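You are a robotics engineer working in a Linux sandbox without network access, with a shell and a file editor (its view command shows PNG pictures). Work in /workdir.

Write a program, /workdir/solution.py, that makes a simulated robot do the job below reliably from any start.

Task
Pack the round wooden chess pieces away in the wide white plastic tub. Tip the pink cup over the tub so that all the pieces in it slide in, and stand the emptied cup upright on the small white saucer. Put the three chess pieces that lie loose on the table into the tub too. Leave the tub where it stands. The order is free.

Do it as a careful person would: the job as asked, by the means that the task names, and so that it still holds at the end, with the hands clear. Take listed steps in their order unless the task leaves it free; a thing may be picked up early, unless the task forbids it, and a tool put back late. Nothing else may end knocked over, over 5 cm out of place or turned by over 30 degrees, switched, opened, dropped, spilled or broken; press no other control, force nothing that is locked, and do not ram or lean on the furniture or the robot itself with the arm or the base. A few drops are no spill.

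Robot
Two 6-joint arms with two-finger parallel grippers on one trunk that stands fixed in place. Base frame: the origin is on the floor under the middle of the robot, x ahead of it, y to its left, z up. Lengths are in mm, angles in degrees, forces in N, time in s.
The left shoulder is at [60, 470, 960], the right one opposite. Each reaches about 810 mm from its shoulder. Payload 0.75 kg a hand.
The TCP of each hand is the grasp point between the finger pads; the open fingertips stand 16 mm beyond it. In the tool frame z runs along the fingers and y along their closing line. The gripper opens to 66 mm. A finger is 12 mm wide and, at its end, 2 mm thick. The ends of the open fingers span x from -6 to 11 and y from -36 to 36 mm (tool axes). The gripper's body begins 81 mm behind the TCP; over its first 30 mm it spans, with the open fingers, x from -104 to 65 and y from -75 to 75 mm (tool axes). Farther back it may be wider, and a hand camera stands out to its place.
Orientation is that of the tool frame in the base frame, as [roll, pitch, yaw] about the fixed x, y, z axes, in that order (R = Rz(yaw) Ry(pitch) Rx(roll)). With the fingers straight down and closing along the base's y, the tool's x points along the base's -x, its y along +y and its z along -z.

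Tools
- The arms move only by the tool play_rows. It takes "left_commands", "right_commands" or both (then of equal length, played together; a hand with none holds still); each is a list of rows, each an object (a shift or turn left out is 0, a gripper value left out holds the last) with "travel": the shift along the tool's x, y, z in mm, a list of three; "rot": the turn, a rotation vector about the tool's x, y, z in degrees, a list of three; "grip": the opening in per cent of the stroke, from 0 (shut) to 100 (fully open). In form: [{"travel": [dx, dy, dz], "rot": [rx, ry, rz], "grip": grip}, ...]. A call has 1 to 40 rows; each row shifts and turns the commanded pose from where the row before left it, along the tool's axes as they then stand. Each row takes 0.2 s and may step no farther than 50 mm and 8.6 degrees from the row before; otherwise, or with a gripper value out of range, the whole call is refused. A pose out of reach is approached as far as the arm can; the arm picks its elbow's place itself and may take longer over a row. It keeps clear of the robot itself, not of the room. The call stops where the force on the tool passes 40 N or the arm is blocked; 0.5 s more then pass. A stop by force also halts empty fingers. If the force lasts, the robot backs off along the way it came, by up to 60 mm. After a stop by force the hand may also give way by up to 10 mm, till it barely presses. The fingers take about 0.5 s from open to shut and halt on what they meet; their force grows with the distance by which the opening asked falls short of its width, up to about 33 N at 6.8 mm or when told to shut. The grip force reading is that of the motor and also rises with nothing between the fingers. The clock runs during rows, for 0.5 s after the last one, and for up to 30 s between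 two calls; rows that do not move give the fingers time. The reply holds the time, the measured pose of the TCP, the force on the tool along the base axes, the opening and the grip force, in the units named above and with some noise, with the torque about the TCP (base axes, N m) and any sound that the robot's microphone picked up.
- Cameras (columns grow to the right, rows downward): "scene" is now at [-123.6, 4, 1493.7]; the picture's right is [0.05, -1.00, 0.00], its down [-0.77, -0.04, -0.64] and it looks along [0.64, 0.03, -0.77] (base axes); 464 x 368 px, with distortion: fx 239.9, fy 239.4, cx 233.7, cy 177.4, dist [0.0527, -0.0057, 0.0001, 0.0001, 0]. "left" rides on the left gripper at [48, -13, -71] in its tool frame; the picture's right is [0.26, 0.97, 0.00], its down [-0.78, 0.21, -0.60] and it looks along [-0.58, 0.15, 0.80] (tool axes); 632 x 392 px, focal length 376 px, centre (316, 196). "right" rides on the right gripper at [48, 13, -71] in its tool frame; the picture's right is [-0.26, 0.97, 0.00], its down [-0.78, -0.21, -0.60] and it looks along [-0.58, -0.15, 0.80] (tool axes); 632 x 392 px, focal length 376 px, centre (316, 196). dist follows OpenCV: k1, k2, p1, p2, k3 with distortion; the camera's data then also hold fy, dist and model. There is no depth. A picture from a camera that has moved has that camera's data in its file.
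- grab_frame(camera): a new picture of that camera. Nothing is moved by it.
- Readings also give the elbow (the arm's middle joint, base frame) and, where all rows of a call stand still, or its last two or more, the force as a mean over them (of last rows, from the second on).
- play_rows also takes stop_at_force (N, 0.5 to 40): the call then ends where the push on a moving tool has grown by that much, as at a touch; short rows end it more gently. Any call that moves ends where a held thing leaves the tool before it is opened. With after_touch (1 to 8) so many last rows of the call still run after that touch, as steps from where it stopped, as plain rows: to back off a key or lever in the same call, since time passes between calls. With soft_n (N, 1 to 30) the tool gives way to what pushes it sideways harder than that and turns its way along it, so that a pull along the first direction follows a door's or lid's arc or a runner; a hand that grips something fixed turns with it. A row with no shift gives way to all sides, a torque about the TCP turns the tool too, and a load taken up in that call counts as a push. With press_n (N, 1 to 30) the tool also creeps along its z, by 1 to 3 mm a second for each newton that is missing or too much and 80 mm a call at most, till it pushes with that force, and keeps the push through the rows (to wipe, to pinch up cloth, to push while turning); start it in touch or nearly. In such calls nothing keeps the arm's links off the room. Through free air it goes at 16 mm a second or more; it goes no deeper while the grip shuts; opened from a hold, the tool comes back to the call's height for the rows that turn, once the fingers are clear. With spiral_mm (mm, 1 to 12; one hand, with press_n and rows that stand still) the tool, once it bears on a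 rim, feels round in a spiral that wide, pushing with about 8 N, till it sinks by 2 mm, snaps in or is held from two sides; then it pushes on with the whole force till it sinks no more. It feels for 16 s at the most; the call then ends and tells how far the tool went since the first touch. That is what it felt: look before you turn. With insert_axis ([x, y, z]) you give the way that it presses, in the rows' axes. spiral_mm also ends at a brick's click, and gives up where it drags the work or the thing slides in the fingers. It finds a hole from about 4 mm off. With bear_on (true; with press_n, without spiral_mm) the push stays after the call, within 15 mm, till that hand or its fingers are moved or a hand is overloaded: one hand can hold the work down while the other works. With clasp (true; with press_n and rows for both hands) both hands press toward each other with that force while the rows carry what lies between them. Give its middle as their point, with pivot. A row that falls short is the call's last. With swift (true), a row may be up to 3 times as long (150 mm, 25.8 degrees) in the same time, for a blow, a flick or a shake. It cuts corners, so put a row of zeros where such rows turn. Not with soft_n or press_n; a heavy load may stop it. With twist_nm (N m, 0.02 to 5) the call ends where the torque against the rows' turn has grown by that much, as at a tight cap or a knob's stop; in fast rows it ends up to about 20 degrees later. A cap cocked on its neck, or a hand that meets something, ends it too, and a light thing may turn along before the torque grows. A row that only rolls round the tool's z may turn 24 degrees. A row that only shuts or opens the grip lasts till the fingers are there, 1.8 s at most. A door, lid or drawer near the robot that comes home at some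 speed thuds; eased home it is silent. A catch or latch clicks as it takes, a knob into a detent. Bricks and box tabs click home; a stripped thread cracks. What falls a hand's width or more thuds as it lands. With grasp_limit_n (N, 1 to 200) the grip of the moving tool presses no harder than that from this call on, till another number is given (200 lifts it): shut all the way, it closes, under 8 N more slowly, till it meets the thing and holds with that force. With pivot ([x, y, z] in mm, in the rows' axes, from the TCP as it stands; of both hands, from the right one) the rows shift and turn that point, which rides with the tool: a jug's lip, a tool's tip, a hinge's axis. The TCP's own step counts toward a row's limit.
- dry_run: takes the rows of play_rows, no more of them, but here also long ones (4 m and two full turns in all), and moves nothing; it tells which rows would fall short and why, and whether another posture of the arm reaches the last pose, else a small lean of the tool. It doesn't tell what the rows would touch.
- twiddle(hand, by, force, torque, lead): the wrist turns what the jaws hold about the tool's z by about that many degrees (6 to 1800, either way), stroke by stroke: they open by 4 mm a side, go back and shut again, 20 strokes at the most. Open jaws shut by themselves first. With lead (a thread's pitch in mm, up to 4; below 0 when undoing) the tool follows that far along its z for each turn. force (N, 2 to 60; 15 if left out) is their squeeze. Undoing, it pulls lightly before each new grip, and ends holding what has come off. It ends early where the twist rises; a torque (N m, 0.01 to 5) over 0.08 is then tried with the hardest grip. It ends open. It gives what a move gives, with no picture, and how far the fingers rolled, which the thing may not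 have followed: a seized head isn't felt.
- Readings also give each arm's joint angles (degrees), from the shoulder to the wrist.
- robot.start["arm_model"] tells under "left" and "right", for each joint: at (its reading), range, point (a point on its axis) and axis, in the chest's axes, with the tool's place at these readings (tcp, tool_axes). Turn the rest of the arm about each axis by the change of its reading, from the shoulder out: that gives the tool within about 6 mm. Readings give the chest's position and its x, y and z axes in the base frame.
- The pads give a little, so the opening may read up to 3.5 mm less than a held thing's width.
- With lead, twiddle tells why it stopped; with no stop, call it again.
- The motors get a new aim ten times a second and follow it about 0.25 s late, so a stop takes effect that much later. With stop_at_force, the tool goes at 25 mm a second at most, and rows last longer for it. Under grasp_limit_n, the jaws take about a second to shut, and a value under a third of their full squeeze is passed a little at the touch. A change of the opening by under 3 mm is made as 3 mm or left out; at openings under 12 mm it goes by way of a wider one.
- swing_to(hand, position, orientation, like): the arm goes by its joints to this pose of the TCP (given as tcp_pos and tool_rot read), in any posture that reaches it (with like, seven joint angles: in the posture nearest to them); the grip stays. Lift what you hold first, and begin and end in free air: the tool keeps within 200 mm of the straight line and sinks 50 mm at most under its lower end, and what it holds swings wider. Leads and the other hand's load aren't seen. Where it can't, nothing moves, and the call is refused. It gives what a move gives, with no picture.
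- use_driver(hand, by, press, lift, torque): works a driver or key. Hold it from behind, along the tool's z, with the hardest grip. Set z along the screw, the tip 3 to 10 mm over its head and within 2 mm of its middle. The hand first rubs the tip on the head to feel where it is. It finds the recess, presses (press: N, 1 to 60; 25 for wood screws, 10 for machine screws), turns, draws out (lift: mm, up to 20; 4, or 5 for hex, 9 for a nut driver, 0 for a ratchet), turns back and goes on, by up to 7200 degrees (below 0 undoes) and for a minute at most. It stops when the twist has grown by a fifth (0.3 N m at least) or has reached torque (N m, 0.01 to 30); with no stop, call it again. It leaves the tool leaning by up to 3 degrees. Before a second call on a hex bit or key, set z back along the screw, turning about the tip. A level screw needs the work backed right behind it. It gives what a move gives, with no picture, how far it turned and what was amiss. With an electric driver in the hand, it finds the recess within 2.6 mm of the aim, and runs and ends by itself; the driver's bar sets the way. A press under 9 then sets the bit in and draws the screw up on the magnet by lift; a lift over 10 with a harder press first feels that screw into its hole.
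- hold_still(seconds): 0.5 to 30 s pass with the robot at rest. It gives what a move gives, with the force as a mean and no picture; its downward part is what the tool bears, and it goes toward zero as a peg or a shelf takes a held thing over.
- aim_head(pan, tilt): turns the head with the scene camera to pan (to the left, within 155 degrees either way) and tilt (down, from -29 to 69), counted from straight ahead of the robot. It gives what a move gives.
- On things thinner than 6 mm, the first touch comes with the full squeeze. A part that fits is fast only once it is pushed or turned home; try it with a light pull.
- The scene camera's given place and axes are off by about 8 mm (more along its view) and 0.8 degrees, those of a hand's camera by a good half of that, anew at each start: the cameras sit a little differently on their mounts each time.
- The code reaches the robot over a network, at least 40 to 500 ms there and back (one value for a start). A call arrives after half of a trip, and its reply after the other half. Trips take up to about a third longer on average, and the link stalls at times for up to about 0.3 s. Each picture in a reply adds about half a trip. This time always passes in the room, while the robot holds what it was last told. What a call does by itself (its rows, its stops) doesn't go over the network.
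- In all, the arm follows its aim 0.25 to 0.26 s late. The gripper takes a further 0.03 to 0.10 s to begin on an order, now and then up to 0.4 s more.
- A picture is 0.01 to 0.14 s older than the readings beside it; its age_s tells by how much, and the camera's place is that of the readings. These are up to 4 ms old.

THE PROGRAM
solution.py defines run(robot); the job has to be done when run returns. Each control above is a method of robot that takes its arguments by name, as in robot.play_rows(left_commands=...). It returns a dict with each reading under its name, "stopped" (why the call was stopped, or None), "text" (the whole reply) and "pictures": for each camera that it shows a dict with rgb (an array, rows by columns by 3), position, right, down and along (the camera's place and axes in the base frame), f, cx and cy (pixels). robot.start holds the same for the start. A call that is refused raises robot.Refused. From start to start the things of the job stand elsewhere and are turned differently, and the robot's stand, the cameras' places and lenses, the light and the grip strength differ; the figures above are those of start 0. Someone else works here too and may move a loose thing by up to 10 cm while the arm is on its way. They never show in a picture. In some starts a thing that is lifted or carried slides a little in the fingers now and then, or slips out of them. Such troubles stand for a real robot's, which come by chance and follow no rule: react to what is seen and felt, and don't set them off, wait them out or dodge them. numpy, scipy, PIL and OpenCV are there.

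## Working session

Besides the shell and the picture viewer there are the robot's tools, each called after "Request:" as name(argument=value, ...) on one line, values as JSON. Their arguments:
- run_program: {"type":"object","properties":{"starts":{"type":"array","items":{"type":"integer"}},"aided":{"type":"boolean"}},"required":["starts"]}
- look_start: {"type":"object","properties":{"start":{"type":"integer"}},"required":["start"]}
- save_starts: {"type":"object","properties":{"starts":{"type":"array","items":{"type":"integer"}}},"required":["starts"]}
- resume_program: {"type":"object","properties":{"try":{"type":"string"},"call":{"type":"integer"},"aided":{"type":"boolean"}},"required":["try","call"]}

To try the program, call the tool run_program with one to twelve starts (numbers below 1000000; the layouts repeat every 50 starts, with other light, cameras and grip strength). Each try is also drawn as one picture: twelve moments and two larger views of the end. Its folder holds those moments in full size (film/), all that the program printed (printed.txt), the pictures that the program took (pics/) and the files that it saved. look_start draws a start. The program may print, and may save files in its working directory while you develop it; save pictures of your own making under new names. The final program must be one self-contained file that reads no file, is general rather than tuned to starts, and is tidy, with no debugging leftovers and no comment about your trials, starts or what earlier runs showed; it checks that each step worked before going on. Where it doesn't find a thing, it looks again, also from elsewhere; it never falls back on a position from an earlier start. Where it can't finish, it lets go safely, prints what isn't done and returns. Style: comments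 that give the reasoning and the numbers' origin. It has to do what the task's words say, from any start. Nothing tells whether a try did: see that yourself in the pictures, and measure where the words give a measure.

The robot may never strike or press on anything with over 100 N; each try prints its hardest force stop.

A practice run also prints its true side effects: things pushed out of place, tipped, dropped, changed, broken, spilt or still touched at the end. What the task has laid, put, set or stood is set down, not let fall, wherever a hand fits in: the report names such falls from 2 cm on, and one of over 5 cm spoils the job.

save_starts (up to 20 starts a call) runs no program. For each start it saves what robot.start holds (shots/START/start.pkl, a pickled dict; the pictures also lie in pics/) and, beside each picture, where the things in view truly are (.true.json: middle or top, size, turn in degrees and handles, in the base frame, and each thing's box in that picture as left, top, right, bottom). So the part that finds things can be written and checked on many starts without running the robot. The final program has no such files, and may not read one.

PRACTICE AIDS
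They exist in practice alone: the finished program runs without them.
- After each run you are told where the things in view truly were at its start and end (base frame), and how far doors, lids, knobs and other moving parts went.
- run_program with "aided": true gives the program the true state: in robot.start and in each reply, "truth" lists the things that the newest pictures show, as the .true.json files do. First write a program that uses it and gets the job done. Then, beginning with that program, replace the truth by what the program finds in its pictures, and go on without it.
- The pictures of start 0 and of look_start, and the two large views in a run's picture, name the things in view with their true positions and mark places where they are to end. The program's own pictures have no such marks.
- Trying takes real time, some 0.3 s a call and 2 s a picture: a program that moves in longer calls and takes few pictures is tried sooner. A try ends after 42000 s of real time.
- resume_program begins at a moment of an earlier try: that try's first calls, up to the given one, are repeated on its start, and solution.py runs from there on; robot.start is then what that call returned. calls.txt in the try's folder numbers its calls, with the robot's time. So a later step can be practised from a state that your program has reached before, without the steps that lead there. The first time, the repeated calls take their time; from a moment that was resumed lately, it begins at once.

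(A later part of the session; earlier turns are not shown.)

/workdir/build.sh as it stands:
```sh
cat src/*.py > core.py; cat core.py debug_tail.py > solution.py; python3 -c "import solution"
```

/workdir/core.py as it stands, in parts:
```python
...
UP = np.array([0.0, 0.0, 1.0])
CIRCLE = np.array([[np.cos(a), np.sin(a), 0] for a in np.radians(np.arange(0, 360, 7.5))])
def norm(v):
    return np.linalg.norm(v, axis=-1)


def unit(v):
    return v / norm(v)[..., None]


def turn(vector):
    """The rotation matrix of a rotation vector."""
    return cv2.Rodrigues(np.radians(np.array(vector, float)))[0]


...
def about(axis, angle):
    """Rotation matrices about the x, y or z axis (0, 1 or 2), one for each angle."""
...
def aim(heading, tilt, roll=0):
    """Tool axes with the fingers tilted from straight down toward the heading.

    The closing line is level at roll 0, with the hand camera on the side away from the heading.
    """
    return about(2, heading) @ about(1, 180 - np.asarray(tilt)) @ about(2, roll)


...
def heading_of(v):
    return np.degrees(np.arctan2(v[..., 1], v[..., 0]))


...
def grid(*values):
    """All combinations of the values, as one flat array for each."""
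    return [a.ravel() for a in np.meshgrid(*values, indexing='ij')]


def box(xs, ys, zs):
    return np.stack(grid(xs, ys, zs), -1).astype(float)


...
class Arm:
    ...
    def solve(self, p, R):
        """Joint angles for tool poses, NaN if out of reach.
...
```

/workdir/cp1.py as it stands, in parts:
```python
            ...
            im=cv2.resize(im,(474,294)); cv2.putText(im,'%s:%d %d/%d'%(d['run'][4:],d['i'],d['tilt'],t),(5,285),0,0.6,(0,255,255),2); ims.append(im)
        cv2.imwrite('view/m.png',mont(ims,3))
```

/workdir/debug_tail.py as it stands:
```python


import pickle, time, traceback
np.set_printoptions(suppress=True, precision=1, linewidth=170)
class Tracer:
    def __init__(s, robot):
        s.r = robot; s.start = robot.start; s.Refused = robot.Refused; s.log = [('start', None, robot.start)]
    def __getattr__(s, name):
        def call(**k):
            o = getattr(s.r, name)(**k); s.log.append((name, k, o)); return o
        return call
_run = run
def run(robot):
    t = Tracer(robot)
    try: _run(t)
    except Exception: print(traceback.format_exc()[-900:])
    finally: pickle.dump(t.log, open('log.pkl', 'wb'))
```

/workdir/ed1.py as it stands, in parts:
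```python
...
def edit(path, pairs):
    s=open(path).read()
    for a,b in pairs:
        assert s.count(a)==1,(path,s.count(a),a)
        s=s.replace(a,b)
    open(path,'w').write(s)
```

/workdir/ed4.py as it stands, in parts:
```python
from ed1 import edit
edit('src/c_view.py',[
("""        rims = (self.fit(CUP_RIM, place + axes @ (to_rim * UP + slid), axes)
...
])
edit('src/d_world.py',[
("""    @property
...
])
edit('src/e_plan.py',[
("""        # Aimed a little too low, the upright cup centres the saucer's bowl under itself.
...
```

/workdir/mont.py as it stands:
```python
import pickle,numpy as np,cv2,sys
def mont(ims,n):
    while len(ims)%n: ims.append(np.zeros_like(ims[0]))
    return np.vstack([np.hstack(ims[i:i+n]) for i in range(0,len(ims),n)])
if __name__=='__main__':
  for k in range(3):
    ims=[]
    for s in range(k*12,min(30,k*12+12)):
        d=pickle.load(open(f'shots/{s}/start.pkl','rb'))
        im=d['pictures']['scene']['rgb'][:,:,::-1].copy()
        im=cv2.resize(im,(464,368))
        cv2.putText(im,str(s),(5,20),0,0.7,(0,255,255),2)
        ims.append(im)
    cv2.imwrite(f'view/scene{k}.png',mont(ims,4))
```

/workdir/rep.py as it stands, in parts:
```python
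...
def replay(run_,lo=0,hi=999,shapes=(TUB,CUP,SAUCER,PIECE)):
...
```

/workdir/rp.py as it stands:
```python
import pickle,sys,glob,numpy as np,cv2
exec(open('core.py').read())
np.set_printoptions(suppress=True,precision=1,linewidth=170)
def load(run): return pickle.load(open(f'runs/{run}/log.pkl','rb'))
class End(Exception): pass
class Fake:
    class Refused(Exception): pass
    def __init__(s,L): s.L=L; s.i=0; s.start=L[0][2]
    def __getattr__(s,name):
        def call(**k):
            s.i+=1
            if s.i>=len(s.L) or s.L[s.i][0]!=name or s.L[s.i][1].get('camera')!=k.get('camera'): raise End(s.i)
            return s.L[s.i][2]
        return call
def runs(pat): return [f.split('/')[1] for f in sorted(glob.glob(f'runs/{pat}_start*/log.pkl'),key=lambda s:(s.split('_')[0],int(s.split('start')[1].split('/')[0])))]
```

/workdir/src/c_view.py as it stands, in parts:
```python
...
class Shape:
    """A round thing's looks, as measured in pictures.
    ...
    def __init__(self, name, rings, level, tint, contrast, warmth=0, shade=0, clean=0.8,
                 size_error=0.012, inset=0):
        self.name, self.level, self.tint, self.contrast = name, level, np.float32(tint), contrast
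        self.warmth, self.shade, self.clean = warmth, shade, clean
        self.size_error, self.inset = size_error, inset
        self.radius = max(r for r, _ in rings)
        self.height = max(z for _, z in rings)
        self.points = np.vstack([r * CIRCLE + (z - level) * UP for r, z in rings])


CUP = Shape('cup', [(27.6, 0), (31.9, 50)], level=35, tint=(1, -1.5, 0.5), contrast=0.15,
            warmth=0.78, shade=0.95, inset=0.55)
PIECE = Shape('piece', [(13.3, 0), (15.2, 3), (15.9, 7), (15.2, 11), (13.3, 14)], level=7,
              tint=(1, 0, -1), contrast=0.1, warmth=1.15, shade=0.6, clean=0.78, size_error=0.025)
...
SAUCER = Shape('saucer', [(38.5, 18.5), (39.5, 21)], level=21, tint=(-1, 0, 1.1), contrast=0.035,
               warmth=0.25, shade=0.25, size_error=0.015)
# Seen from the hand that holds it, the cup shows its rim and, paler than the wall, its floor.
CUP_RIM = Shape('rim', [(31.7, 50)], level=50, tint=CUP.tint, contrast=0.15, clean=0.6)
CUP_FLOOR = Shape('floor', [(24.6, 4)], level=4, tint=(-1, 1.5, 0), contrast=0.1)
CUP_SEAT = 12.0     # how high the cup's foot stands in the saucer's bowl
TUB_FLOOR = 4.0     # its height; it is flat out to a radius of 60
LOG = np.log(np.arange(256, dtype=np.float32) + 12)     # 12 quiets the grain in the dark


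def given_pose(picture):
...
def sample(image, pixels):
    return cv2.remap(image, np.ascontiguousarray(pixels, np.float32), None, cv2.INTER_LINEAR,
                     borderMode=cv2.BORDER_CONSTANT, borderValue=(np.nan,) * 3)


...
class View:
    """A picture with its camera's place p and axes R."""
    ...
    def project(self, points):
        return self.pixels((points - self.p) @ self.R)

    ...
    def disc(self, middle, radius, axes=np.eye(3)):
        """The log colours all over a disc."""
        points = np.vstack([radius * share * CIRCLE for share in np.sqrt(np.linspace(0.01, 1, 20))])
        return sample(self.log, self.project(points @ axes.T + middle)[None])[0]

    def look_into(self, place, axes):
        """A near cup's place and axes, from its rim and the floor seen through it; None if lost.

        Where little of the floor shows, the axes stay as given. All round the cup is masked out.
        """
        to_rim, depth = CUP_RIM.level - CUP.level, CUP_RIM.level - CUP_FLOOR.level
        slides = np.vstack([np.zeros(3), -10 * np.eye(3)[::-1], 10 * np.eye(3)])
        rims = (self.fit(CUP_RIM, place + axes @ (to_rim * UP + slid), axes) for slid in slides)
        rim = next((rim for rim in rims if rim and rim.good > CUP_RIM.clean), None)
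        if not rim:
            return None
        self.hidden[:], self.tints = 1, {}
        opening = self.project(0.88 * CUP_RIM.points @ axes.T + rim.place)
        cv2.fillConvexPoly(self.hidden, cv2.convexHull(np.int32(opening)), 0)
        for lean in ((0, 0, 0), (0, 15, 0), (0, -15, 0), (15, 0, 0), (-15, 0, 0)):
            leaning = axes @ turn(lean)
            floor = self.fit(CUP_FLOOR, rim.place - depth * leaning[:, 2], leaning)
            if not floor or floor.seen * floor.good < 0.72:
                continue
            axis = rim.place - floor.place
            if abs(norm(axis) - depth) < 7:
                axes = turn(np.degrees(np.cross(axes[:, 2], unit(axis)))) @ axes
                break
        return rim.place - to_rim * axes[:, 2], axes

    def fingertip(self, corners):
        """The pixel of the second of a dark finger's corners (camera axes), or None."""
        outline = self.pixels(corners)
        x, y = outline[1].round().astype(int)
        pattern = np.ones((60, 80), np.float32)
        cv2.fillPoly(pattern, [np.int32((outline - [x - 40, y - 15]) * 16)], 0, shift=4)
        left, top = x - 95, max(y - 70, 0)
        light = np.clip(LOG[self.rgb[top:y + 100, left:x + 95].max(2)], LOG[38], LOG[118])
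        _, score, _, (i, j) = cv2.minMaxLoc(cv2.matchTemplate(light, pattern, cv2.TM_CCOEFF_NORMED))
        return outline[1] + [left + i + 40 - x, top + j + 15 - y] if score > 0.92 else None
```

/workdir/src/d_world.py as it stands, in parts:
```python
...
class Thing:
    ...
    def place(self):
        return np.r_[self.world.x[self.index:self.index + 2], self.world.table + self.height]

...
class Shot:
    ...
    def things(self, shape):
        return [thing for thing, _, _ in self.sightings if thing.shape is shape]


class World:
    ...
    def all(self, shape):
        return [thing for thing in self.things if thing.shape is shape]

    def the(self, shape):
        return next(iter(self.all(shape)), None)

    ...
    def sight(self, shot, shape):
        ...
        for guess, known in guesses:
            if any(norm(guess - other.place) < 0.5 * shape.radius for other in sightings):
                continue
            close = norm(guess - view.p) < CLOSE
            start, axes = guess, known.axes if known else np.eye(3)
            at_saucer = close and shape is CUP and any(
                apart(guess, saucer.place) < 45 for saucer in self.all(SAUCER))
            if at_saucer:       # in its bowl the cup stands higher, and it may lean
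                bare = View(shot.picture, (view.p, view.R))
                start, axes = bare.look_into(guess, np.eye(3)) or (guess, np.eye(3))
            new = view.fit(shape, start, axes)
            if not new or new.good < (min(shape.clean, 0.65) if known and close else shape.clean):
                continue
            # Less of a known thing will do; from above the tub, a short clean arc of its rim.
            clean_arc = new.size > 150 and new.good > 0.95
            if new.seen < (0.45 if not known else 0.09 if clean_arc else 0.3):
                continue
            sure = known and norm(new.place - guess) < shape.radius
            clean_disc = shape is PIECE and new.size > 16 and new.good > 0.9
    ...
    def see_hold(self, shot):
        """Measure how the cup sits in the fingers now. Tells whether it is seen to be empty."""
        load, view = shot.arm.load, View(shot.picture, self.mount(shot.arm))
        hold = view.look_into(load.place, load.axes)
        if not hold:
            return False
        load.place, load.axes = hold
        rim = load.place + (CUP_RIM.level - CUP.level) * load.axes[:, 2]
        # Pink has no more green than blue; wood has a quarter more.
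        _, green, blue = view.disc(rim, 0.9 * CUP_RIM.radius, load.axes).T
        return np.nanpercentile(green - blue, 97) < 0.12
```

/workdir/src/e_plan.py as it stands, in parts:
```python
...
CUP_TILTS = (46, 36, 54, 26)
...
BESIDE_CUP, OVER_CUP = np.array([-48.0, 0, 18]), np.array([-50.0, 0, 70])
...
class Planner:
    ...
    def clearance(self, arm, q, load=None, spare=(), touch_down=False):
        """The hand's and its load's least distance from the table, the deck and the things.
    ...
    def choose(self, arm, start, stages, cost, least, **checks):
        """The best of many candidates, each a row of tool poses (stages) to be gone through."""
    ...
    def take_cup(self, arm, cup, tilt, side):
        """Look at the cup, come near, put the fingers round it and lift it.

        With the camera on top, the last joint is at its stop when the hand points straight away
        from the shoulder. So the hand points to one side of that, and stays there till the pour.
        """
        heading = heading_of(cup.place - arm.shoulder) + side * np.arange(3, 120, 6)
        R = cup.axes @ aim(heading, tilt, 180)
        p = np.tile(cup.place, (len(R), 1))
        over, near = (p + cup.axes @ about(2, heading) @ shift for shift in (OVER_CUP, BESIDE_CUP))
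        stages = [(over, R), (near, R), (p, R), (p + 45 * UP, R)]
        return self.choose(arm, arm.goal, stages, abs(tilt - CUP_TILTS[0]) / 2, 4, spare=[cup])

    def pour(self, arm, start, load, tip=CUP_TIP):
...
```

```bash
cd /workdir && cat ed1.py | head -20 && python - <<'E'
from ed1 import edit
s=open('src/c_view.py').read()
a=s.index("    def look_into(self, place, axes):"); b=s.index("    def fingertip(self, corners):")
new='''    def grazing_planes(self):
        """The outward normals of planes through the camera that touch the largest pink patch."""
        smooth = cv2.GaussianBlur(self.log, (5, 5), 1)
        # In any light the table's tint stays under 0.1, and the cup's over 0.16.
        pink = np.uint8((smooth @ CUP.tint > 0.125) & (smooth[..., 0] > LOG[65]))
        pink = cv2.morphologyEx(pink, cv2.MORPH_OPEN, np.ones((9, 9)))
        patches = cv2.findContours(pink, cv2.RETR_EXTERNAL, cv2.CHAIN_APPROX_SIMPLE)[0]
        if not patches:
            return []
        outline, ways = max(patches, key=cv2.contourArea)[:, 0], CIRCLE[:, :2]
        edge = outline[(outline @ ways.T).argmax(0)]
        uncut = ((edge > 2) & (edge < np.array(pink.shape[::-1]) - 3)).all(1)
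        return unit(np.c_[ways, ((self.centre - edge) / self.f * ways).sum(1)])[uncut] @ self.R.T

    def floor_evidence(self, places, axes):
        """For each pose of the cup, how much of its pale floor's edge shows where it should."""
        paleness = cv2.GaussianBlur(self.log @ np.float32([-1, 1.5, 0]), (5, 5), 1)
        rings = np.vstack([CUP_FLOOR + wider * CIRCLE for wider in (-3, -1, 1, 3)])
        pixels = self.project(rings @ np.swapaxes(axes, 1, 2) + places[:, None])
        a, b, c, d = np.split(sample(paleness, pixels), 4, 1)
        step = 1.5 * (b - c) - 0.5 * (a - d)        # an even slope, as of shading, cancels
        sights = (self.p - places)[:, None] @ axes - CUP_FLOOR
        mouth = CUP_FLOOR + sights * (CUP_MOUTH - CUP_FLOOR[0, 2]) / sights[..., 2:]
        shown = (norm(mouth[..., :2]) < 26) & np.isfinite(step)
        return np.where(shown, np.clip(step / 0.08, 0, 1) - 0.3, 0).sum(1)

    def cup_pose(self, place, axes):
        """A near cup's place and axes, however it leans from the given ones; None if it is lost.

        For each lean, the planes that graze the cup fix its place. The lean wins with which they
        fit best and the floor is seen in the right place.
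        """
        normals = self.grazing_planes()
        if len(normals) < 16:
            return None
        axes = axes @ LEANS
        along = axes[:, :, 2] @ normals.T
        extent = np.max([r * np.sqrt(1 - along**2) + (z - CUP.level) * along
                         for r, z in CUP.rings], 0)
        weight = np.ones_like(extent)
        for scale in (1.6, 0.8, 0.4, 0.4, 0.4):     # in the end the planes are good to 0.4 mm
            weighted = normals.T * weight[:, None]
            vectors = np.linalg.solve(weighted @ normals, -weighted @ extent[..., None])[..., 0]
            weight = 1 / (1 + ((vectors @ normals.T + extent) / scale)**2)
        cost = 1.5 * (1 - np.sqrt(weight)).sum(1) + 10 * (1 - LEANS[:, 2, 2])
        likely = np.argsort(cost)[:700]
        places = self.p + vectors
        best = likely[np.argmin(cost[likely] - self.floor_evidence(places[likely], axes[likely]))]
        if weight[best].mean() < 0.35 or norm(places[best] - place) > 60:
            return None
        return places[best], axes[best]

'''
s=s[:a]+new+s[b:]
open('src/c_view.py','w').write(s)
edit('src/c_view.py',[
('''# Seen from the hand that holds it, the cup shows its rim and, paler than the wall, its floor.
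CUP_RIM = Shape('rim', [(31.7, 50)], level=50, tint=CUP.tint, contrast=0.15, clean=0.6)
CUP_FLOOR = Shape('floor', [(24.6, 4)], level=4, tint=(-1, 1.5, 0), contrast=0.1)
''','''CUP_MOUTH = CUP.height - CUP.level      # from the cup's place: how high its rim is,
CUP_FLOOR = 24.6 * CIRCLE - 31 * UP     # and where its floor meets its wall
'''),
("""LOG = np.log(np.arange(256, dtype=np.float32) + 12)     # 12 quiets the grain in the dark
""","""LOG = np.log(np.arange(256, dtype=np.float32) + 12)     # 12 quiets the grain in the dark
LEANS = np.array([turn(lean) for lean in box(*[range(-48, 49, 2)] * 2, [0]) if norm(lean) < 49])
"""),
("""        self.name, self.level, self.tint, self.contrast = name, level, np.float32(tint), contrast
""","""        self.name, self.rings, self.level = name, rings, level
        self.tint, self.contrast = np.float32(tint), contrast
""")])
edit('src/d_world.py',[
("""                bare = View(shot.picture, (view.p, view.R))
                start, axes = bare.look_into(guess, np.eye(3)) or (guess, np.eye(3))
""","""                start, axes = view.cup_pose(guess, np.eye(3)) or (start, axes)
"""),
("""        hold = view.look_into(load.place, load.axes)
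""","""        hold = view.cup_pose(load.place, load.axes)
"""),
("""        rim = load.place + (CUP_RIM.level - CUP.level) * load.axes[:, 2]
        # Pink has no more green than blue; wood has a quarter more.
        _, green, blue = view.disc(rim, 0.9 * CUP_RIM.radius, load.axes).T
""","""        mouth = load.place + CUP_MOUTH * load.axes[:, 2]
        # Pink has no more green than blue; wood has a quarter more.
        _, green, blue = view.disc(mouth, 0.89 * CUP.radius, load.axes).T
""")])
E
sh build.sh; cat > cp3.py <<'E'
import pickle,sys,time
exec(open('core.py').read())
np.set_printoptions(suppress=True,precision=1,linewidth=170)
D=[d for d in pickle.load(open('cupset.pkl','rb')) if (d['held'] or d['centre'][2]>761)]; out=[]; t0=time.time()
for d in D:
    v=View(d['pic'],d['pose']); r=v.cup_pose(d['centre']+10*UP,np.eye(3))
    if r is None: print('none',d['run'],d['i'],d['tilt']); continue
    t=np.degrees(np.arccos(min(1,r[1][2,2]))); e=r[0]-10*r[1][:,2]-d['centre']
    if abs(t-d['tilt'])>3.5: print(d['run'],d['i'],d['held'],d['tilt'],round(t),e)
    out.append(abs(t-d['tilt']))
print((time.time()-t0)/len(D)*1000,'ms',np.percentile(out,[50,90,97]))
E
python cp3.py
```

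```text
import sys
def edit(path, pairs):
    s=open(path).read()
    for a,b in pairs:
        assert s.count(a)==1,(path,s.count(a),a)
        s=s.replace(a,b)
    open(path,'w').write(s)
none 015_start55 37 4
none 016_start66 35 2
018_start110 62 False 88 26 [ 7.5 -5.  -3. ]
018_start110 87 False 88 48 [ 7.3 -4.1 -4.5]
018_start110 126 False 88 44 [ 7.1 -3.9 -4. ]
018_start110 138 False 88 20 [ 16.2 -33.9 -26.9]
none 018_start113 50 88
none 018_start113 87 88
018_start115 62 False 65 29 [  0.3 -10.9 -17.3]
018_start115 99 False 65 45 [ 1.9 -0.8 -2. ]
018_start117 64 False 88 44 [ 7.1 -6.6 -0.1]
018_start117 81 False 88 47 [ 9.6 -3.8 -6.8]
018_start117 120 False 88 49 [ 13.6  -4.  -10.7]
018_start117 134 False 88 10 [-0.7 -7.8  0.4]
018_start117 140 False 88 24 [ 0.5 -4.   2.6]
020_start155 47 False 37 13 [ 6.1 -0.2 -6.2]
19.64012587942728 ms [ 1.   2.  37.9]
```

```bash
cd /workdir && cat > cp4.py <<'E'
import pickle,sys
exec(open('core.py').read().replace("weight[best].mean() < 0.35","print('good',weight[best].mean(),(weight[best]>0.2).mean())"))
from mont import mont
want=[a.split(':') for a in sys.argv[1:]]
ims=[]
for d in pickle.load(open('cupset.pkl','rb')):
    if [d['run'],str(d['i'])] in want:
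        v=View(d['pic'],d['pose']); r=v.cup_pose(d['centre']+10*UP,np.eye(3)); im=d['pic']['rgb'][:,:,::-1].copy()
        smooth=cv2.GaussianBlur(v.log,(5,5),1)
        pink=cv2.morphologyEx(np.uint8((smooth@CUP.tint>0.125)&(smooth[...,0]>LOG[65])),cv2.MORPH_OPEN,np.ones((9,9)))
        cv2.drawContours(im,cv2.findContours(pink,cv2.RETR_EXTERNAL,cv2.CHAIN_APPROX_SIMPLE)[0],-1,(0,0,255),1)
        if r:
            for rad,z in ((31.9,15),(27.6,-35),(24.6,-31)): cv2.polylines(im,[np.int32(v.project((rad*CIRCLE+z*UP)@r[1].T+r[0]))],True,(0,255,0) if z==-31 else (255,255,0),1)
            print(d['run'],d['i'],d['tilt'],np.degrees(np.arccos(min(1,r[1][2,2]))),r[0]-10*r[1][:,2]-d['centre'])
        ims.append(im)
cv2.imwrite('view/m.png',mont(ims,2))
E
python cp4.py 015_start55:37 016_start66:35 015_start56:38 020_start155:47
```

```text
good 0.2727726817878851 0.4375
015_start55 37 4 6.324555320336733 [ 6.55955283  0.50591544 11.34467648]
good 0.5198983362226974 0.6285714285714286
015_start56 38 7 6.000000000000026 [ 5.41633768 -2.36773507  3.04440422]
good 0.2000725318957969 0.2916666666666667
016_start66 35 2 6.324555320336733 [ 1.64593878 -4.85030577  3.05477396]
good 0.6223012680181599 0.8541666666666666
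020_start155 47 37 12.806248474865692 [ 6.12983009 -0.2029777  -6.17595177]
```

View /workdir/view/m.png

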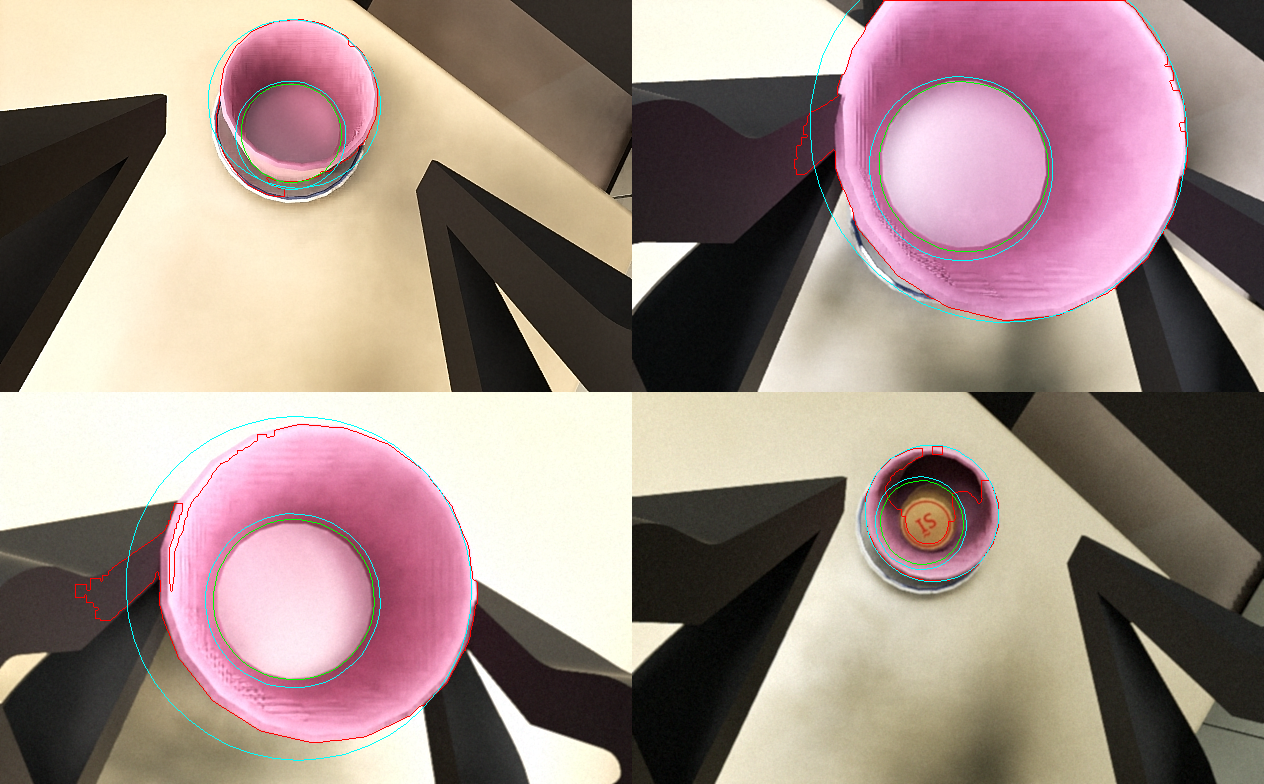

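```bash
cd /workdir && python - <<'E'
s=open('src/c_view.py').read()
a=s.index("    def grazing_planes(self):"); b=s.index("    def floor_evidence(self")
new='''    def grazing_planes(self):
        """The outward normals of planes through the camera that touch the largest pink patch."""
        smooth = cv2.GaussianBlur(self.log, (5, 5), 1)
        tint = smooth @ CUP.tint
        # In any light the table's tint stays under 0.1, and the cup's over 0.16.
        pink = np.uint8((tint > 0.125) & (smooth[..., 0] > LOG[65]))
        patches = cv2.findContours(pink, cv2.RETR_EXTERNAL, cv2.CHAIN_APPROX_NONE)[0]
        if not patches:
            return []
        outline = max(patches, key=cv2.contourArea)[:, 0]
        i = np.arange(64) * len(outline) // 64
        before, edge, after = (outline.take(i + by, 0, mode='wrap') for by in (-8, 0, 8))
        ways = unit((after - before)[:, ::-1] * [-1, 1] + 1e-6)
        # Pink light on a finger or the saucer fades out; the cup's own edge is sharp.
        inner, outer = sample(tint, np.array([edge - 3 * ways, edge + 3 * ways]))
        normals = np.c_[ways, ((self.centre - edge) / self.f * ways).sum(1)]
        return unit(normals[inner - outer > 0.1]) @ self.R.T

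'''
s=s[:a]+new+s[b:]
open('src/c_view.py','w').write(s)
E
sh build.sh; sed -i "s/if (d\['held'\] or d\['centre'\]\[2\]>761)\]/if d['tilt']<50 and (d['held'] or d['centre'][2]>761)]/" cp3.py; python cp3.py; python cp4.py 015_start55:37 016_start66:35 015_start56:38 020_start155:47
```

```text
none 019_start128 27 1
020_start155 33 True 38 34 [-2.3 -0.6 -6.3]
020_start155 47 False 37 13 [ 5.7 -0.4 -7.3]
21.440378940888564 ms [0.9 1.4 2. ]
good 0.5514270081507658 0.7457627118644068
015_start55 37 4 2.8284271247462023 [ 1.32367744e-03 -1.61717277e+00  1.45613237e+00]
good 0.7673309839951482 0.8974358974358975
015_start56 38 7 7.211102550927958 [ 3.7117761  -0.88410552  0.36291922]
good 0.6922819275388419 0.8571428571428571
016_start66 35 2 1.9999999999999472 [ 4.8044418  -4.60008784 -1.53360553]
good 0.7547768816891389 1.0
020_start155 47 37 12.806248474865692 [ 5.65169843 -0.44025561 -7.33900693]
```

```bash
cd /workdir && sed -i 's/pink=cv2.morphologyEx(\(.*\),cv2.MORPH_OPEN,np.ones((9,9)))/pink=\1/' cp4.py && python cp4.py 019_start128:27 020_start155:33 020_start155:47 020_start155:44
```

```text
good 0.33787698791777987 0.5
019_start128 27 1 1.9999999999999472 [-2.50651339  5.7457136  -0.65874851]
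good 0.6133775674583355 0.851063829787234
020_start155 33 38 34.17601498127012 [-2.3437484  -0.62763551 -6.30399705]
good 0.758239442072949 0.9259259259259259
020_start155 44 39 39.44616584663204 [-2.20138504 -2.25168827 -2.15030651]
good 0.7547768816891389 1.0
020_start155 47 37 12.806248474865692 [ 5.65169843 -0.44025561 -7.33900693]
```

View /workdir/view/m.png

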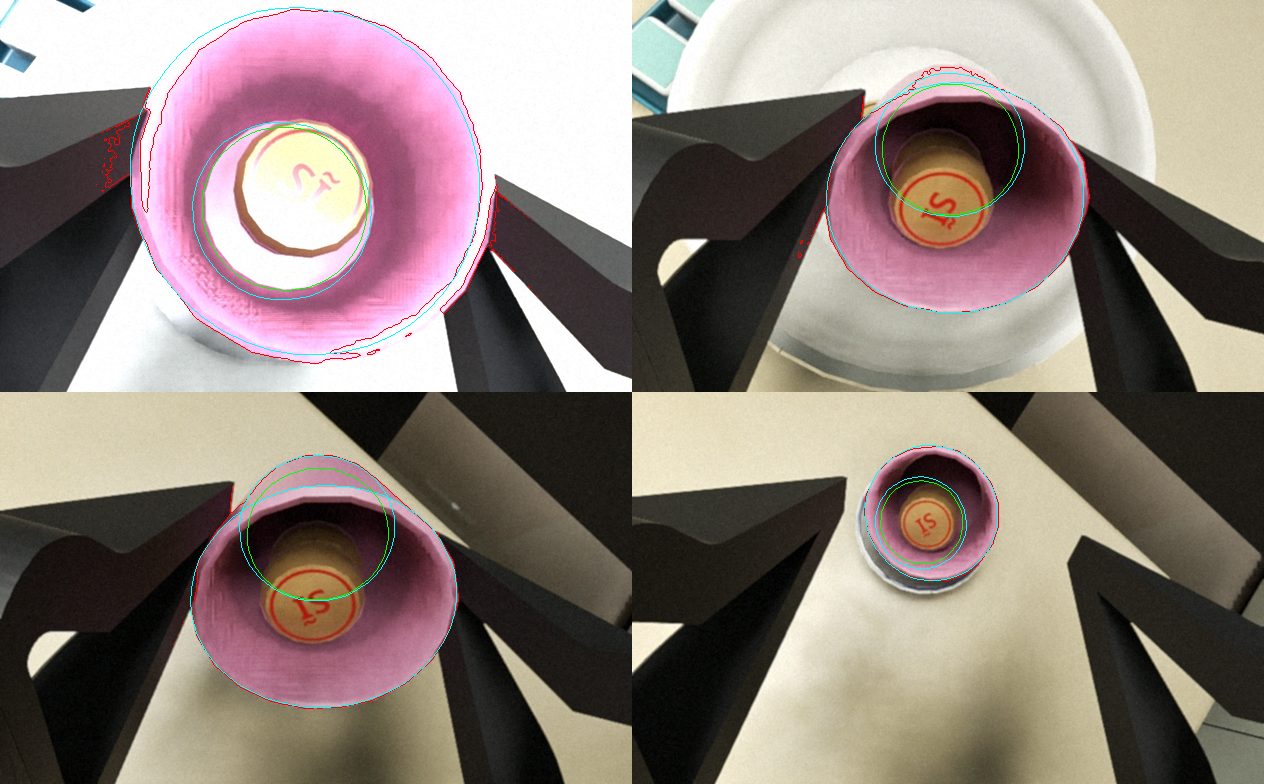

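```bash
cd /workdir && sed -i 's/weight\[best\].mean() < 0.35/weight[best].mean() < 0.25/' src/c_view.py && sh build.sh && cat rep.py allrep.py miss_tail.py debug_tail.py | head -150; ls runs* tries* 2>/dev/null | head
```

```text
exec(open('rp.py').read())
def replay(run_,lo=0,hi=999,shapes=(TUB,CUP,SAUCER,PIECE)):
    L=load(run_); F=Fake(L); J=Job(F); look=J.look
    def mylook(cam):
        sh=look(cam)
        if lo<=F.i<=hi:
            T=[t for t in L[F.i][2].get('truth',[])]
            s=''
            for t,v,_ in sh.sightings:
                if t.shape in shapes:
                    e=min((t.foot[:2]-np.array(x['centre'][:2]) for x in T),key=norm,default=np.zeros(2))
                    s+=' %s#%d(%d,%d) e%.0f,%.0f d%d%s'%(t.shape.name[0],(t.index-31)//2,*t.foot[:2],*e,norm(v),' tilt%.0f h%.0f'%(np.degrees(np.arccos(min(1,t.axes[2,2]))),t.height) if t.height>40 and t.shape is CUP else '')
            print(F.i,cam,s,'packed',sh.packed)
        return sh
    J.look=mylook
    try:
        for _ in range(3):
            for step,most in ((J.pieces_step,20),(J.let_go,3),(J.cup_step,14),(J.let_go,3),(J.look_over,3)): J.persist(step,most)
            if not J.undone(): break
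    except End as e: print('end',e)
    return J
if __name__=='__main__': replay(sys.argv[1],*map(int,sys.argv[2:4]))
exec(open('rep.py').read().split("if __name__")[0])
import io,contextlib
from multiprocessing import Pool
def one(run_):
    b=io.StringIO()
    with contextlib.redirect_stdout(b): J=replay(run_,1,0)
    c,s=J.world.the(CUP),J.world.the(SAUCER)
    return run_,b.getvalue().strip(),J.undone(),J.robot.i==len(J.robot.L)-1
if __name__=='__main__':
    with Pool(2) as P: res=P.map(one,sum([runs(p) for p in sys.argv[1:]],[]))
    print(len(res),'replayed; odd ones:')
    for r in res:
        if r[1] or r[2] or not r[3]: print(r)

# Practice harness: misplaces the first set-down, to exercise the retry.
_stand_cup = Job.stand_cup
def stand_cup(self, arm, aside=False):
    if aside or hasattr(self, 'missed'):
        return _stand_cup(self, arm, aside)
    self.missed = True
    rng = np.random.default_rng(int(abs(self.robot.start['left_tcp_pos'][0] * 10 + self.robot.start['right_tcp_pos'][1] * 70)))
    off = rng.uniform(11, 18) * CIRCLE[rng.integers(48)]
    print('TEST miss', off)
    spot = self.plan.saucer_spot
    self.plan.saucer_spot = lambda: (spot()[0] + off + 4 * UP, spot()[1])
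    try: _stand_cup(self, arm)
    finally: del self.plan.saucer_spot
Job.stand_cup = stand_cup


import pickle, time, traceback
np.set_printoptions(suppress=True, precision=1, linewidth=170)
class Tracer:
    def __init__(s, robot):
        s.r = robot; s.start = robot.start; s.Refused = robot.Refused; s.log = [('start', None, robot.start)]
    def __getattr__(s, name):
        def call(**k):
            o = getattr(s.r, name)(**k); s.log.append((name, k, o)); return o
        return call
_run = run
def run(robot):
    t = Tracer(robot)
    try: _run(t)
    except Exception: print(traceback.format_exc()[-900:])
    finally: pickle.dump(t.log, open('log.pkl', 'wb'))
runs:
003_start0
004_start0
004_start3
004_start8
005_start1
005_start10
005_start12
005_start20
005_start23
```

```bash
cd /workdir && python allrep.py 015 016 019 2>&1 | tail; for s in 153 162 176 212 150 158; do echo "== $s"; python rep.py 020_start$s 30 60 2>&1 | grep -v "^$" | cut -c1-170 | tail -9; done
```

```text
36 replayed; odd ones:
('019_start162', 'end 32', ['the cup is not seen to be emptied', 'the cup is not seen to stand upright on the saucer'], False)
== 153
30 left  c#1(394,198) e-6,-2 d166 s#2(253,225) e-4,-1 d253 packed 0
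33 left  packed 0
34 right  t#0(523,-2) e-4,-4 d566 packed 0
36 right  t#0(523,-2) e-6,-2 d568 packed 0
37 scene  t#0(523,-2) e-6,-2 d936 packed 0
38 left  packed 0
41 left  c#7(260,236) e0,8 d178 tilt26 h47 s#2(253,225) e-5,-1 d213 packed 0
end 42
== 162
31 right  c#1(498,-297) e-1,2 d149 packed 0
34 right  packed 0
35 left  t#0(369,-98) e-0,1 d617 packed 0
end 37
== 176
30 scene  t#0(631,-96) e0,2 d1047 s#2(312,20) e-1,-0 d869 packed 0
31 right  s#2(311,20) e-1,-0 d156 packed 0
34 right  c#6(313,36) e0,9 d173 tilt22 h47 packed 0
end 36
== 212
31 left  t#0(370,-103) e1,-3 d632 packed 0
32 scene  t#0(370,-103) e1,-3 d855 packed 0
33 right  packed 0
36 right  packed 0
37 scene  t#0(370,-103) e1,-3 d855 c#6(696,-287) e1,1 d1080 tilt0 h47 packed 0
38 right  c#6(693,-283) e-3,6 d175 tilt21 h47 packed 0
end 39
== 150
Stuck: no hand gets at the loose pieces
30 right  t#0(495,0) e-2,2 d569 packed 0
31 scene  t#0(495,0) e-2,2 d915 packed 0
32 left  packed 0
35 left  c#7(250,201) e5,-7 d171 tilt29 h47 packed 0
Stuck: no hand gets at the cup
end 36
== 158
30 left  c#1(451,199) e1,-1 d174 packed 0
34 left  packed 0
35 right  t#0(561,13) e2,-2 d587 packed 0
37 right  t#0(561,12) e2,-2 d574 packed 0
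38 scene  t#0(561,13) e2,-2 d966 packed 0
39 left  s#2(243,168) e0,1 d169 packed 0
42 left  c#7(236,166) e-5,-2 d180 tilt21 h47 packed 0
44 left  c#7(236,166) e-6,-2 d167 tilt23 h47 s#2(244,168) e-1,-1 d192 packed 0
end 45
```

```bash
cd /workdir && cat > why2.py <<'E'
exec(open('rep.py').read().split("if __name__")[0])
import io,contextlib
def diag(J):
    W=J.world; cup=W.the(CUP); s=W.the(SAUCER)
    print('cup',cup.place,'axis',np.round(cup.axes[:,2],2),'saucer',s.place)
    for arm in J.arms:
        for tilt in (46,36,54,26,16,6):
            for side in (-1,1):
                heading=heading_of(cup.place-arm.shoulder)+side*np.arange(3,120,6)
                R=cup.axes@aim(heading,tilt,180); p=np.tile(cup.place,(len(R),1))
                over,near=(p+cup.axes@about(2,heading)@sh for sh in (OVER_CUP,BESIDE_CUP))
                path=np.stack([arm.solve(a,R) for a in (over,near,p,p+45*UP)],1); read=path-arm.offset
                room=np.minimum(read-arm.limits[0],arm.limits[1]-read).min((1,2)); bend=read[...,4].min(1); step=np.abs(np.diff(path,axis=1)).max((1,2))
                ok=(room>4)&(bend>10)&(step<60)
                if ok.any():
                    g=J.plan.clearance(arm,path[ok],spare=[cup]); g2=J.plan.clearance(arm,path[ok],spare=[cup,s])
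                    i=g.min(1).argmax()
                    print(arm.name,tilt,side,ok.sum(),'best gap',g[i],'w/o saucer',g2.min(1).max().round())
for r in sys.argv[1:]:
    with contextlib.redirect_stdout(io.StringIO()): J=replay(r,1,0)
    print(r); diag(J)
E
python why2.py 020_start150 020_start153 020_start176 020_start212
```

```text
020_start150
cup [239.1 214.3 777. ] axis [-0.3  0.4  0.9] saucer [241.6 214.1 751. ]
left 46 -1 16 best gap [ 8.2  9.  -0.1  2.1] w/o saucer 19.0
left 46 1 18 best gap [-13.2 -35.8 -42.7 -14.1] w/o saucer -43.0
left 36 -1 14 best gap [16.3 10.4 -2.6  6.8] w/o saucer 15.0
left 36 1 16 best gap [-11.5 -35.1 -43.2  -7.1] w/o saucer -43.0
left 54 -1 17 best gap [32.2 12.5 -0.4 22.9] w/o saucer 20.0
left 54 1 17 best gap [-14.3 -45.3 -41.4 -17.6] w/o saucer -45.0
left 26 -1 14 best gap [64.1 26.5 -2.8 34. ] w/o saucer 3.0
left 26 1 15 best gap [-10.6 -33.3 -37.1  -5.3] w/o saucer -37.0
left 16 -1 14 best gap [57.3 26.4 -7.2 27.2] w/o saucer -7.0
left 16 1 16 best gap [-12.  -29.3 -31.8  -4.8] w/o saucer -32.0
left 6 1 19 best gap [-13.4 -26.3 -28.6  -3.7] w/o saucer -29.0
020_start153
cup [252.  223.3 776. ] axis [-0.2 -0.4  0.9] saucer [253.7 225.9 750. ]
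left 46 -1 15 best gap [42.8 41.7  9.6 28.2] w/o saucer 28.0
left 46 1 20 best gap [ -9.  -38.5 -40.1 -16.1] w/o saucer -40.0
left 36 -1 16 best gap [42.5 36.8  9.3 24.8] w/o saucer 24.0
left 36 1 20 best gap [ -6.8 -30.2 -39.3  -3.8] w/o saucer -39.0
left 54 -1 17 best gap [43.1 45.7 10.2 30.9] w/o saucer 29.0
left 54 1 20 best gap [-11.  -56.1 -49.8 -33.6] w/o saucer -56.0
left 26 -1 17 best gap [45.6 39.7  8.5 24.3] w/o saucer 19.0
left 26 1 20 best gap [ -5.8 -25.7 -24.9   1.4] w/o saucer -26.0
left 16 -1 18 best gap [46.4 33.   6.  23.5] w/o saucer 8.0
left 16 1 20 best gap [ -5.  -19.9 -16.5   5.5] w/o saucer -20.0
left 6 -1 16 best gap [44.3 27.6  1.  19.6] w/o saucer 1.0
left 6 1 20 best gap [ -3.9 -16.7  -9.6   9.6] w/o saucer -17.0
right 46 -1 1 best gap [-31.3 -50.2 -39.8 -16.9] w/o saucer -50.0
right 46 1 3 best gap [  6.4 -12.8 -13.6   9.7] w/o saucer -14.0
right 36 -1 2 best gap [-45.6 -48.9 -32.5 -22.7] w/o saucer -49.0
right 36 1 2 best gap [16.4 12.2  0.6 14.3] w/o saucer 1.0
right 26 -1 2 best gap [-38.  -46.5 -24.8 -11.8] w/o saucer -47.0
right 26 1 1 best gap [12.2  7.7 -4.8 10.4] w/o saucer -5.0
020_start176
cup [314.6  23.  776.8] axis [ 0.  -0.4  0.9] saucer [314.2  26.8 750.8]
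left 46 -1 12 best gap [72.  44.9  9.9 54.9] w/o saucer 31.0
left 46 1 13 best gap [53.4 19.6  4.9 44. ] w/o saucer 20.0
left 36 -1 12 best gap [73.3 44.4  9.4 54.4] w/o saucer 30.0
left 36 1 13 best gap [55.5 24.9  4.3 47.2] w/o saucer 25.0
left 54 -1 12 best gap [70.8 45.6 10.6 55.6] w/o saucer 32.0
left 54 1 13 best gap [41.5 15.7  5.6 39.8] w/o saucer 16.0
left 26 -1 11 best gap [75.4 44.5  9.5 54.5] w/o saucer 30.0
left 26 1 13 best gap [57.6 30.4  4.2 49.2] w/o saucer 25.0
left 16 -1 11 best gap [77.9 43.5  8.5 53.5] w/o saucer 30.0
left 16 1 13 best gap [60.1 34.1  3.8 48.8] w/o saucer 25.0
left 6 -1 9 best gap [78.8 42.8  7.8 52.8] w/o saucer 29.0
left 6 1 12 best gap [62.9 36.2  3.  48. ] w/o saucer 24.0
right 46 -1 17 best gap [47.3  5.2  3.3 33.4] w/o saucer 5.0
right 46 1 16 best gap [18.5  9.3  2.2 47.2] w/o saucer 2.0
right 36 -1 18 best gap [12.5 11.6  6.7 36.3] w/o saucer 23.0
right 36 1 18 best gap [56.6  9.4  8.6 53.6] w/o saucer 17.0
right 54 -1 16 best gap [29.9 -8.1  1.6 25.7] w/o saucer -8.0
right 54 1 14 best gap [ 15.3 -18.4 -22.4  22.6] w/o saucer -22.0
right 26 -1 14 best gap [23.  13.8  5.  43.1] w/o saucer 25.0
right 26 1 20 best gap [58.7 16.1 13.1 58.1] w/o saucer 29.0
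right 16 -1 16 best gap [33.1 11.3  3.6 48.6] w/o saucer 25.0
right 16 1 20 best gap [57.1 15.8 11.6 56.6] w/o saucer 31.0
right 6 -1 17 best gap [40.4 12.4  2.7 47.7] w/o saucer 24.0
right 6 1 20 best gap [56.  13.1 10.4 55.4] w/o saucer 30.0
020_start212
cup [ 702.5 -291.   777.3] axis [ 0.3 -0.2  0.9] saucer [ 699.8 -288.7  751.3]
right 46 -1 5 best gap [89.3 40.   7.  52. ] w/o saucer 28.0
right 46 1 4 best gap [76.2 27.1  1.6 46.6] w/o saucer 23.0
right 36 -1 1 best gap [81.3 32.   2.5 47.5] w/o saucer 23.0
right 36 1 1 best gap [75.2 26.2  0.6 45.6] w/o saucer 22.0
right 54 -1 6 best gap [90.1 40.8  7.8 52.8] w/o saucer 29.0
right 54 1 5 best gap [77.2 28.2  2.6 47.6] w/o saucer 24.0
```

```bash
cd /workdir && python - <<'E'
from ed1 import edit
edit('src/e_plan.py',[("""        heading = heading_of(cup.place - arm.shoulder) + side * np.arange(3, 120, 6)
        R = cup.axes @ aim(heading, tilt, 180)
        p = np.tile(cup.place, (len(R), 1))
""","""        heading, higher = grid(heading_of(cup.place - arm.shoulder) + side * np.arange(3, 120, 6),
                               (0, 8))      # higher up only where a finger would meet the saucer
        R = cup.axes @ aim(heading, tilt, 180)
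        p = cup.place + higher[:, None] * cup.axes[:, 2]
"""),("""        return self.choose(arm, arm.goal, stages, abs(tilt - CUP_TILTS[0]) / 2, 4, spare=[cup])
""","""        cost = abs(tilt - CUP_TILTS[0]) / 2 + 2 * higher
        return self.choose(arm, arm.goal, stages, cost, 4, spare=[cup])
""")])
E
sh build.sh; python rep.py 020_start150 0 36 | cut -c1-220; cat runs/020_start150/printed.txt
```

```text
2 right  t#0(498,-6) e0,-5 d246 p#3(331,-43) e1,-2 d146 packed 0
5 right  packed 0
6 left  t#0(496,-5) e-1,-3 d555 c#1(400,198) e1,-2 d408 p#5(361,-176) e-2,-1 d717 packed 0
9 right  p#4(574,-273) e1,-1 d140 packed 0
12 right  packed 0
13 left  t#0(498,-2) e0,-1 d555 c#1(400,199) e1,-0 d408 p#5(364,-175) e1,0 d714 packed 0
16 right  p#5(364,-176) e1,-0 d145 packed 0
19 right  t#0(498,-2) e0,-1 d140 packed 1
Stuck: no hand gets at the loose pieces
22 left  s#2(242,214) e-1,2 d212 packed 0
24 left  c#1(397,202) e-3,2 d166 s#2(241,214) e-2,1 d270 packed 0
27 left  packed 0
28 right  t#0(495,0) e-2,2 d568 packed 0
30 right  t#0(495,0) e-2,2 d569 packed 0
31 scene  t#0(495,0) e-2,2 d915 packed 0
32 left  packed 0
35 left  c#7(250,201) e5,-7 d171 tilt29 h47 packed 0
end 36
Stuck: no hand gets at the loose pieces
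TEST miss [-9.9 -9.9  0. ]
Stuck: the cup is nowhere to be seen
Stuck: the cup is nowhere to be seen
Stuck: the cup is nowhere to be seen
Not done: the cup is not seen to stand upright on the saucer
```

```bash
cd /workdir && cat > q1.py <<'E'
exec(open('rep.py').read().split("if __name__")[0])
import io,contextlib
with contextlib.redirect_stdout(io.StringIO()): J=replay('020_start150',1,0)
W=J.world
for p in W.all(PIECE):
    print(p.index,p.place,[(i,sh.camera,sh.view.project(p.place)) for i,sh in enumerate(W.shots) if p in sh.things(PIECE)])
    for sh in W.shots:
        if p in sh.things(PIECE):
            im=sh.picture['rgb'][:,:,::-1].copy(); u=sh.view.project(p.place); cv2.circle(im,tuple(map(int,u)),14,(0,0,255),1); cv2.imwrite('view/m.png',cv2.resize(im,None,fx=2,fy=2))
print([(t['name'],t['centre']) for t in J.robot.L[0][2]['truth']])
E
python q1.py
```

```text
[('plastic cup', [400.0, 200.0, 755.0]), ('coconut basin', [498.0, -2.0, 760.0]), ('red adviser chess piece', [400.0, 200.0, 755.0]), ('red elephant chess piece', [400.0, 200.0, 741.0]), ('dipping dish', [243.0, 213.0, 741.0]), ('black general chess piece', [573.0, -273.0, 737.0]), ('black elephant chess piece', [364.0, -176.0, 737.0]), ('red horse chess piece', [330.0, -42.0, 737.0]), ('folding table', [450.0, 0.0, 365.0])]
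```

View /workdir/view/m.png

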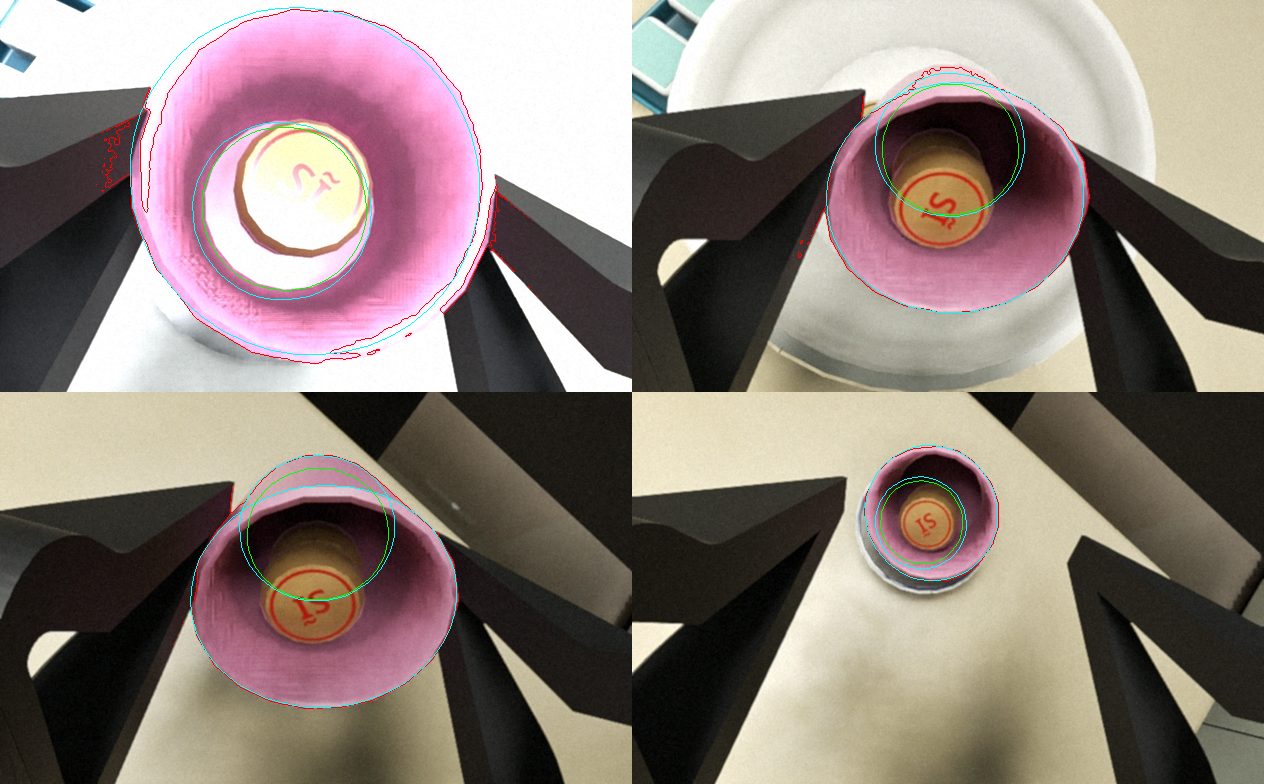

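```bash
cd /workdir && sed -i 's/for p in W.all(PIECE):/T=np.array([t["centre"] for t in J.robot.L[0][2]["truth"] if "chess" in t["name"]])\nfor p in {p for sh in W.shots for p in sh.things(PIECE) if apart(T,p.place).min()>15}:/' q1.py && python q1.py | head -3
```

```text
43 [666.3 -79.4 737. ] [(0, 'scene', array([221.6, 114.5]))]
[('plastic cup', [400.0, 200.0, 755.0]), ('coconut basin', [498.0, -2.0, 760.0]), ('red adviser chess piece', [400.0, 200.0, 755.0]), ('red elephant chess piece', [400.0, 200.0, 741.0]), ('dipping dish', [243.0, 213.0, 741.0]), ('black general chess piece', [573.0, -273.0, 737.0]), ('black elephant chess piece', [364.0, -176.0, 737.0]), ('red horse chess piece', [330.0, -42.0, 737.0]), ('folding table', [450.0, 0.0, 365.0])]
```

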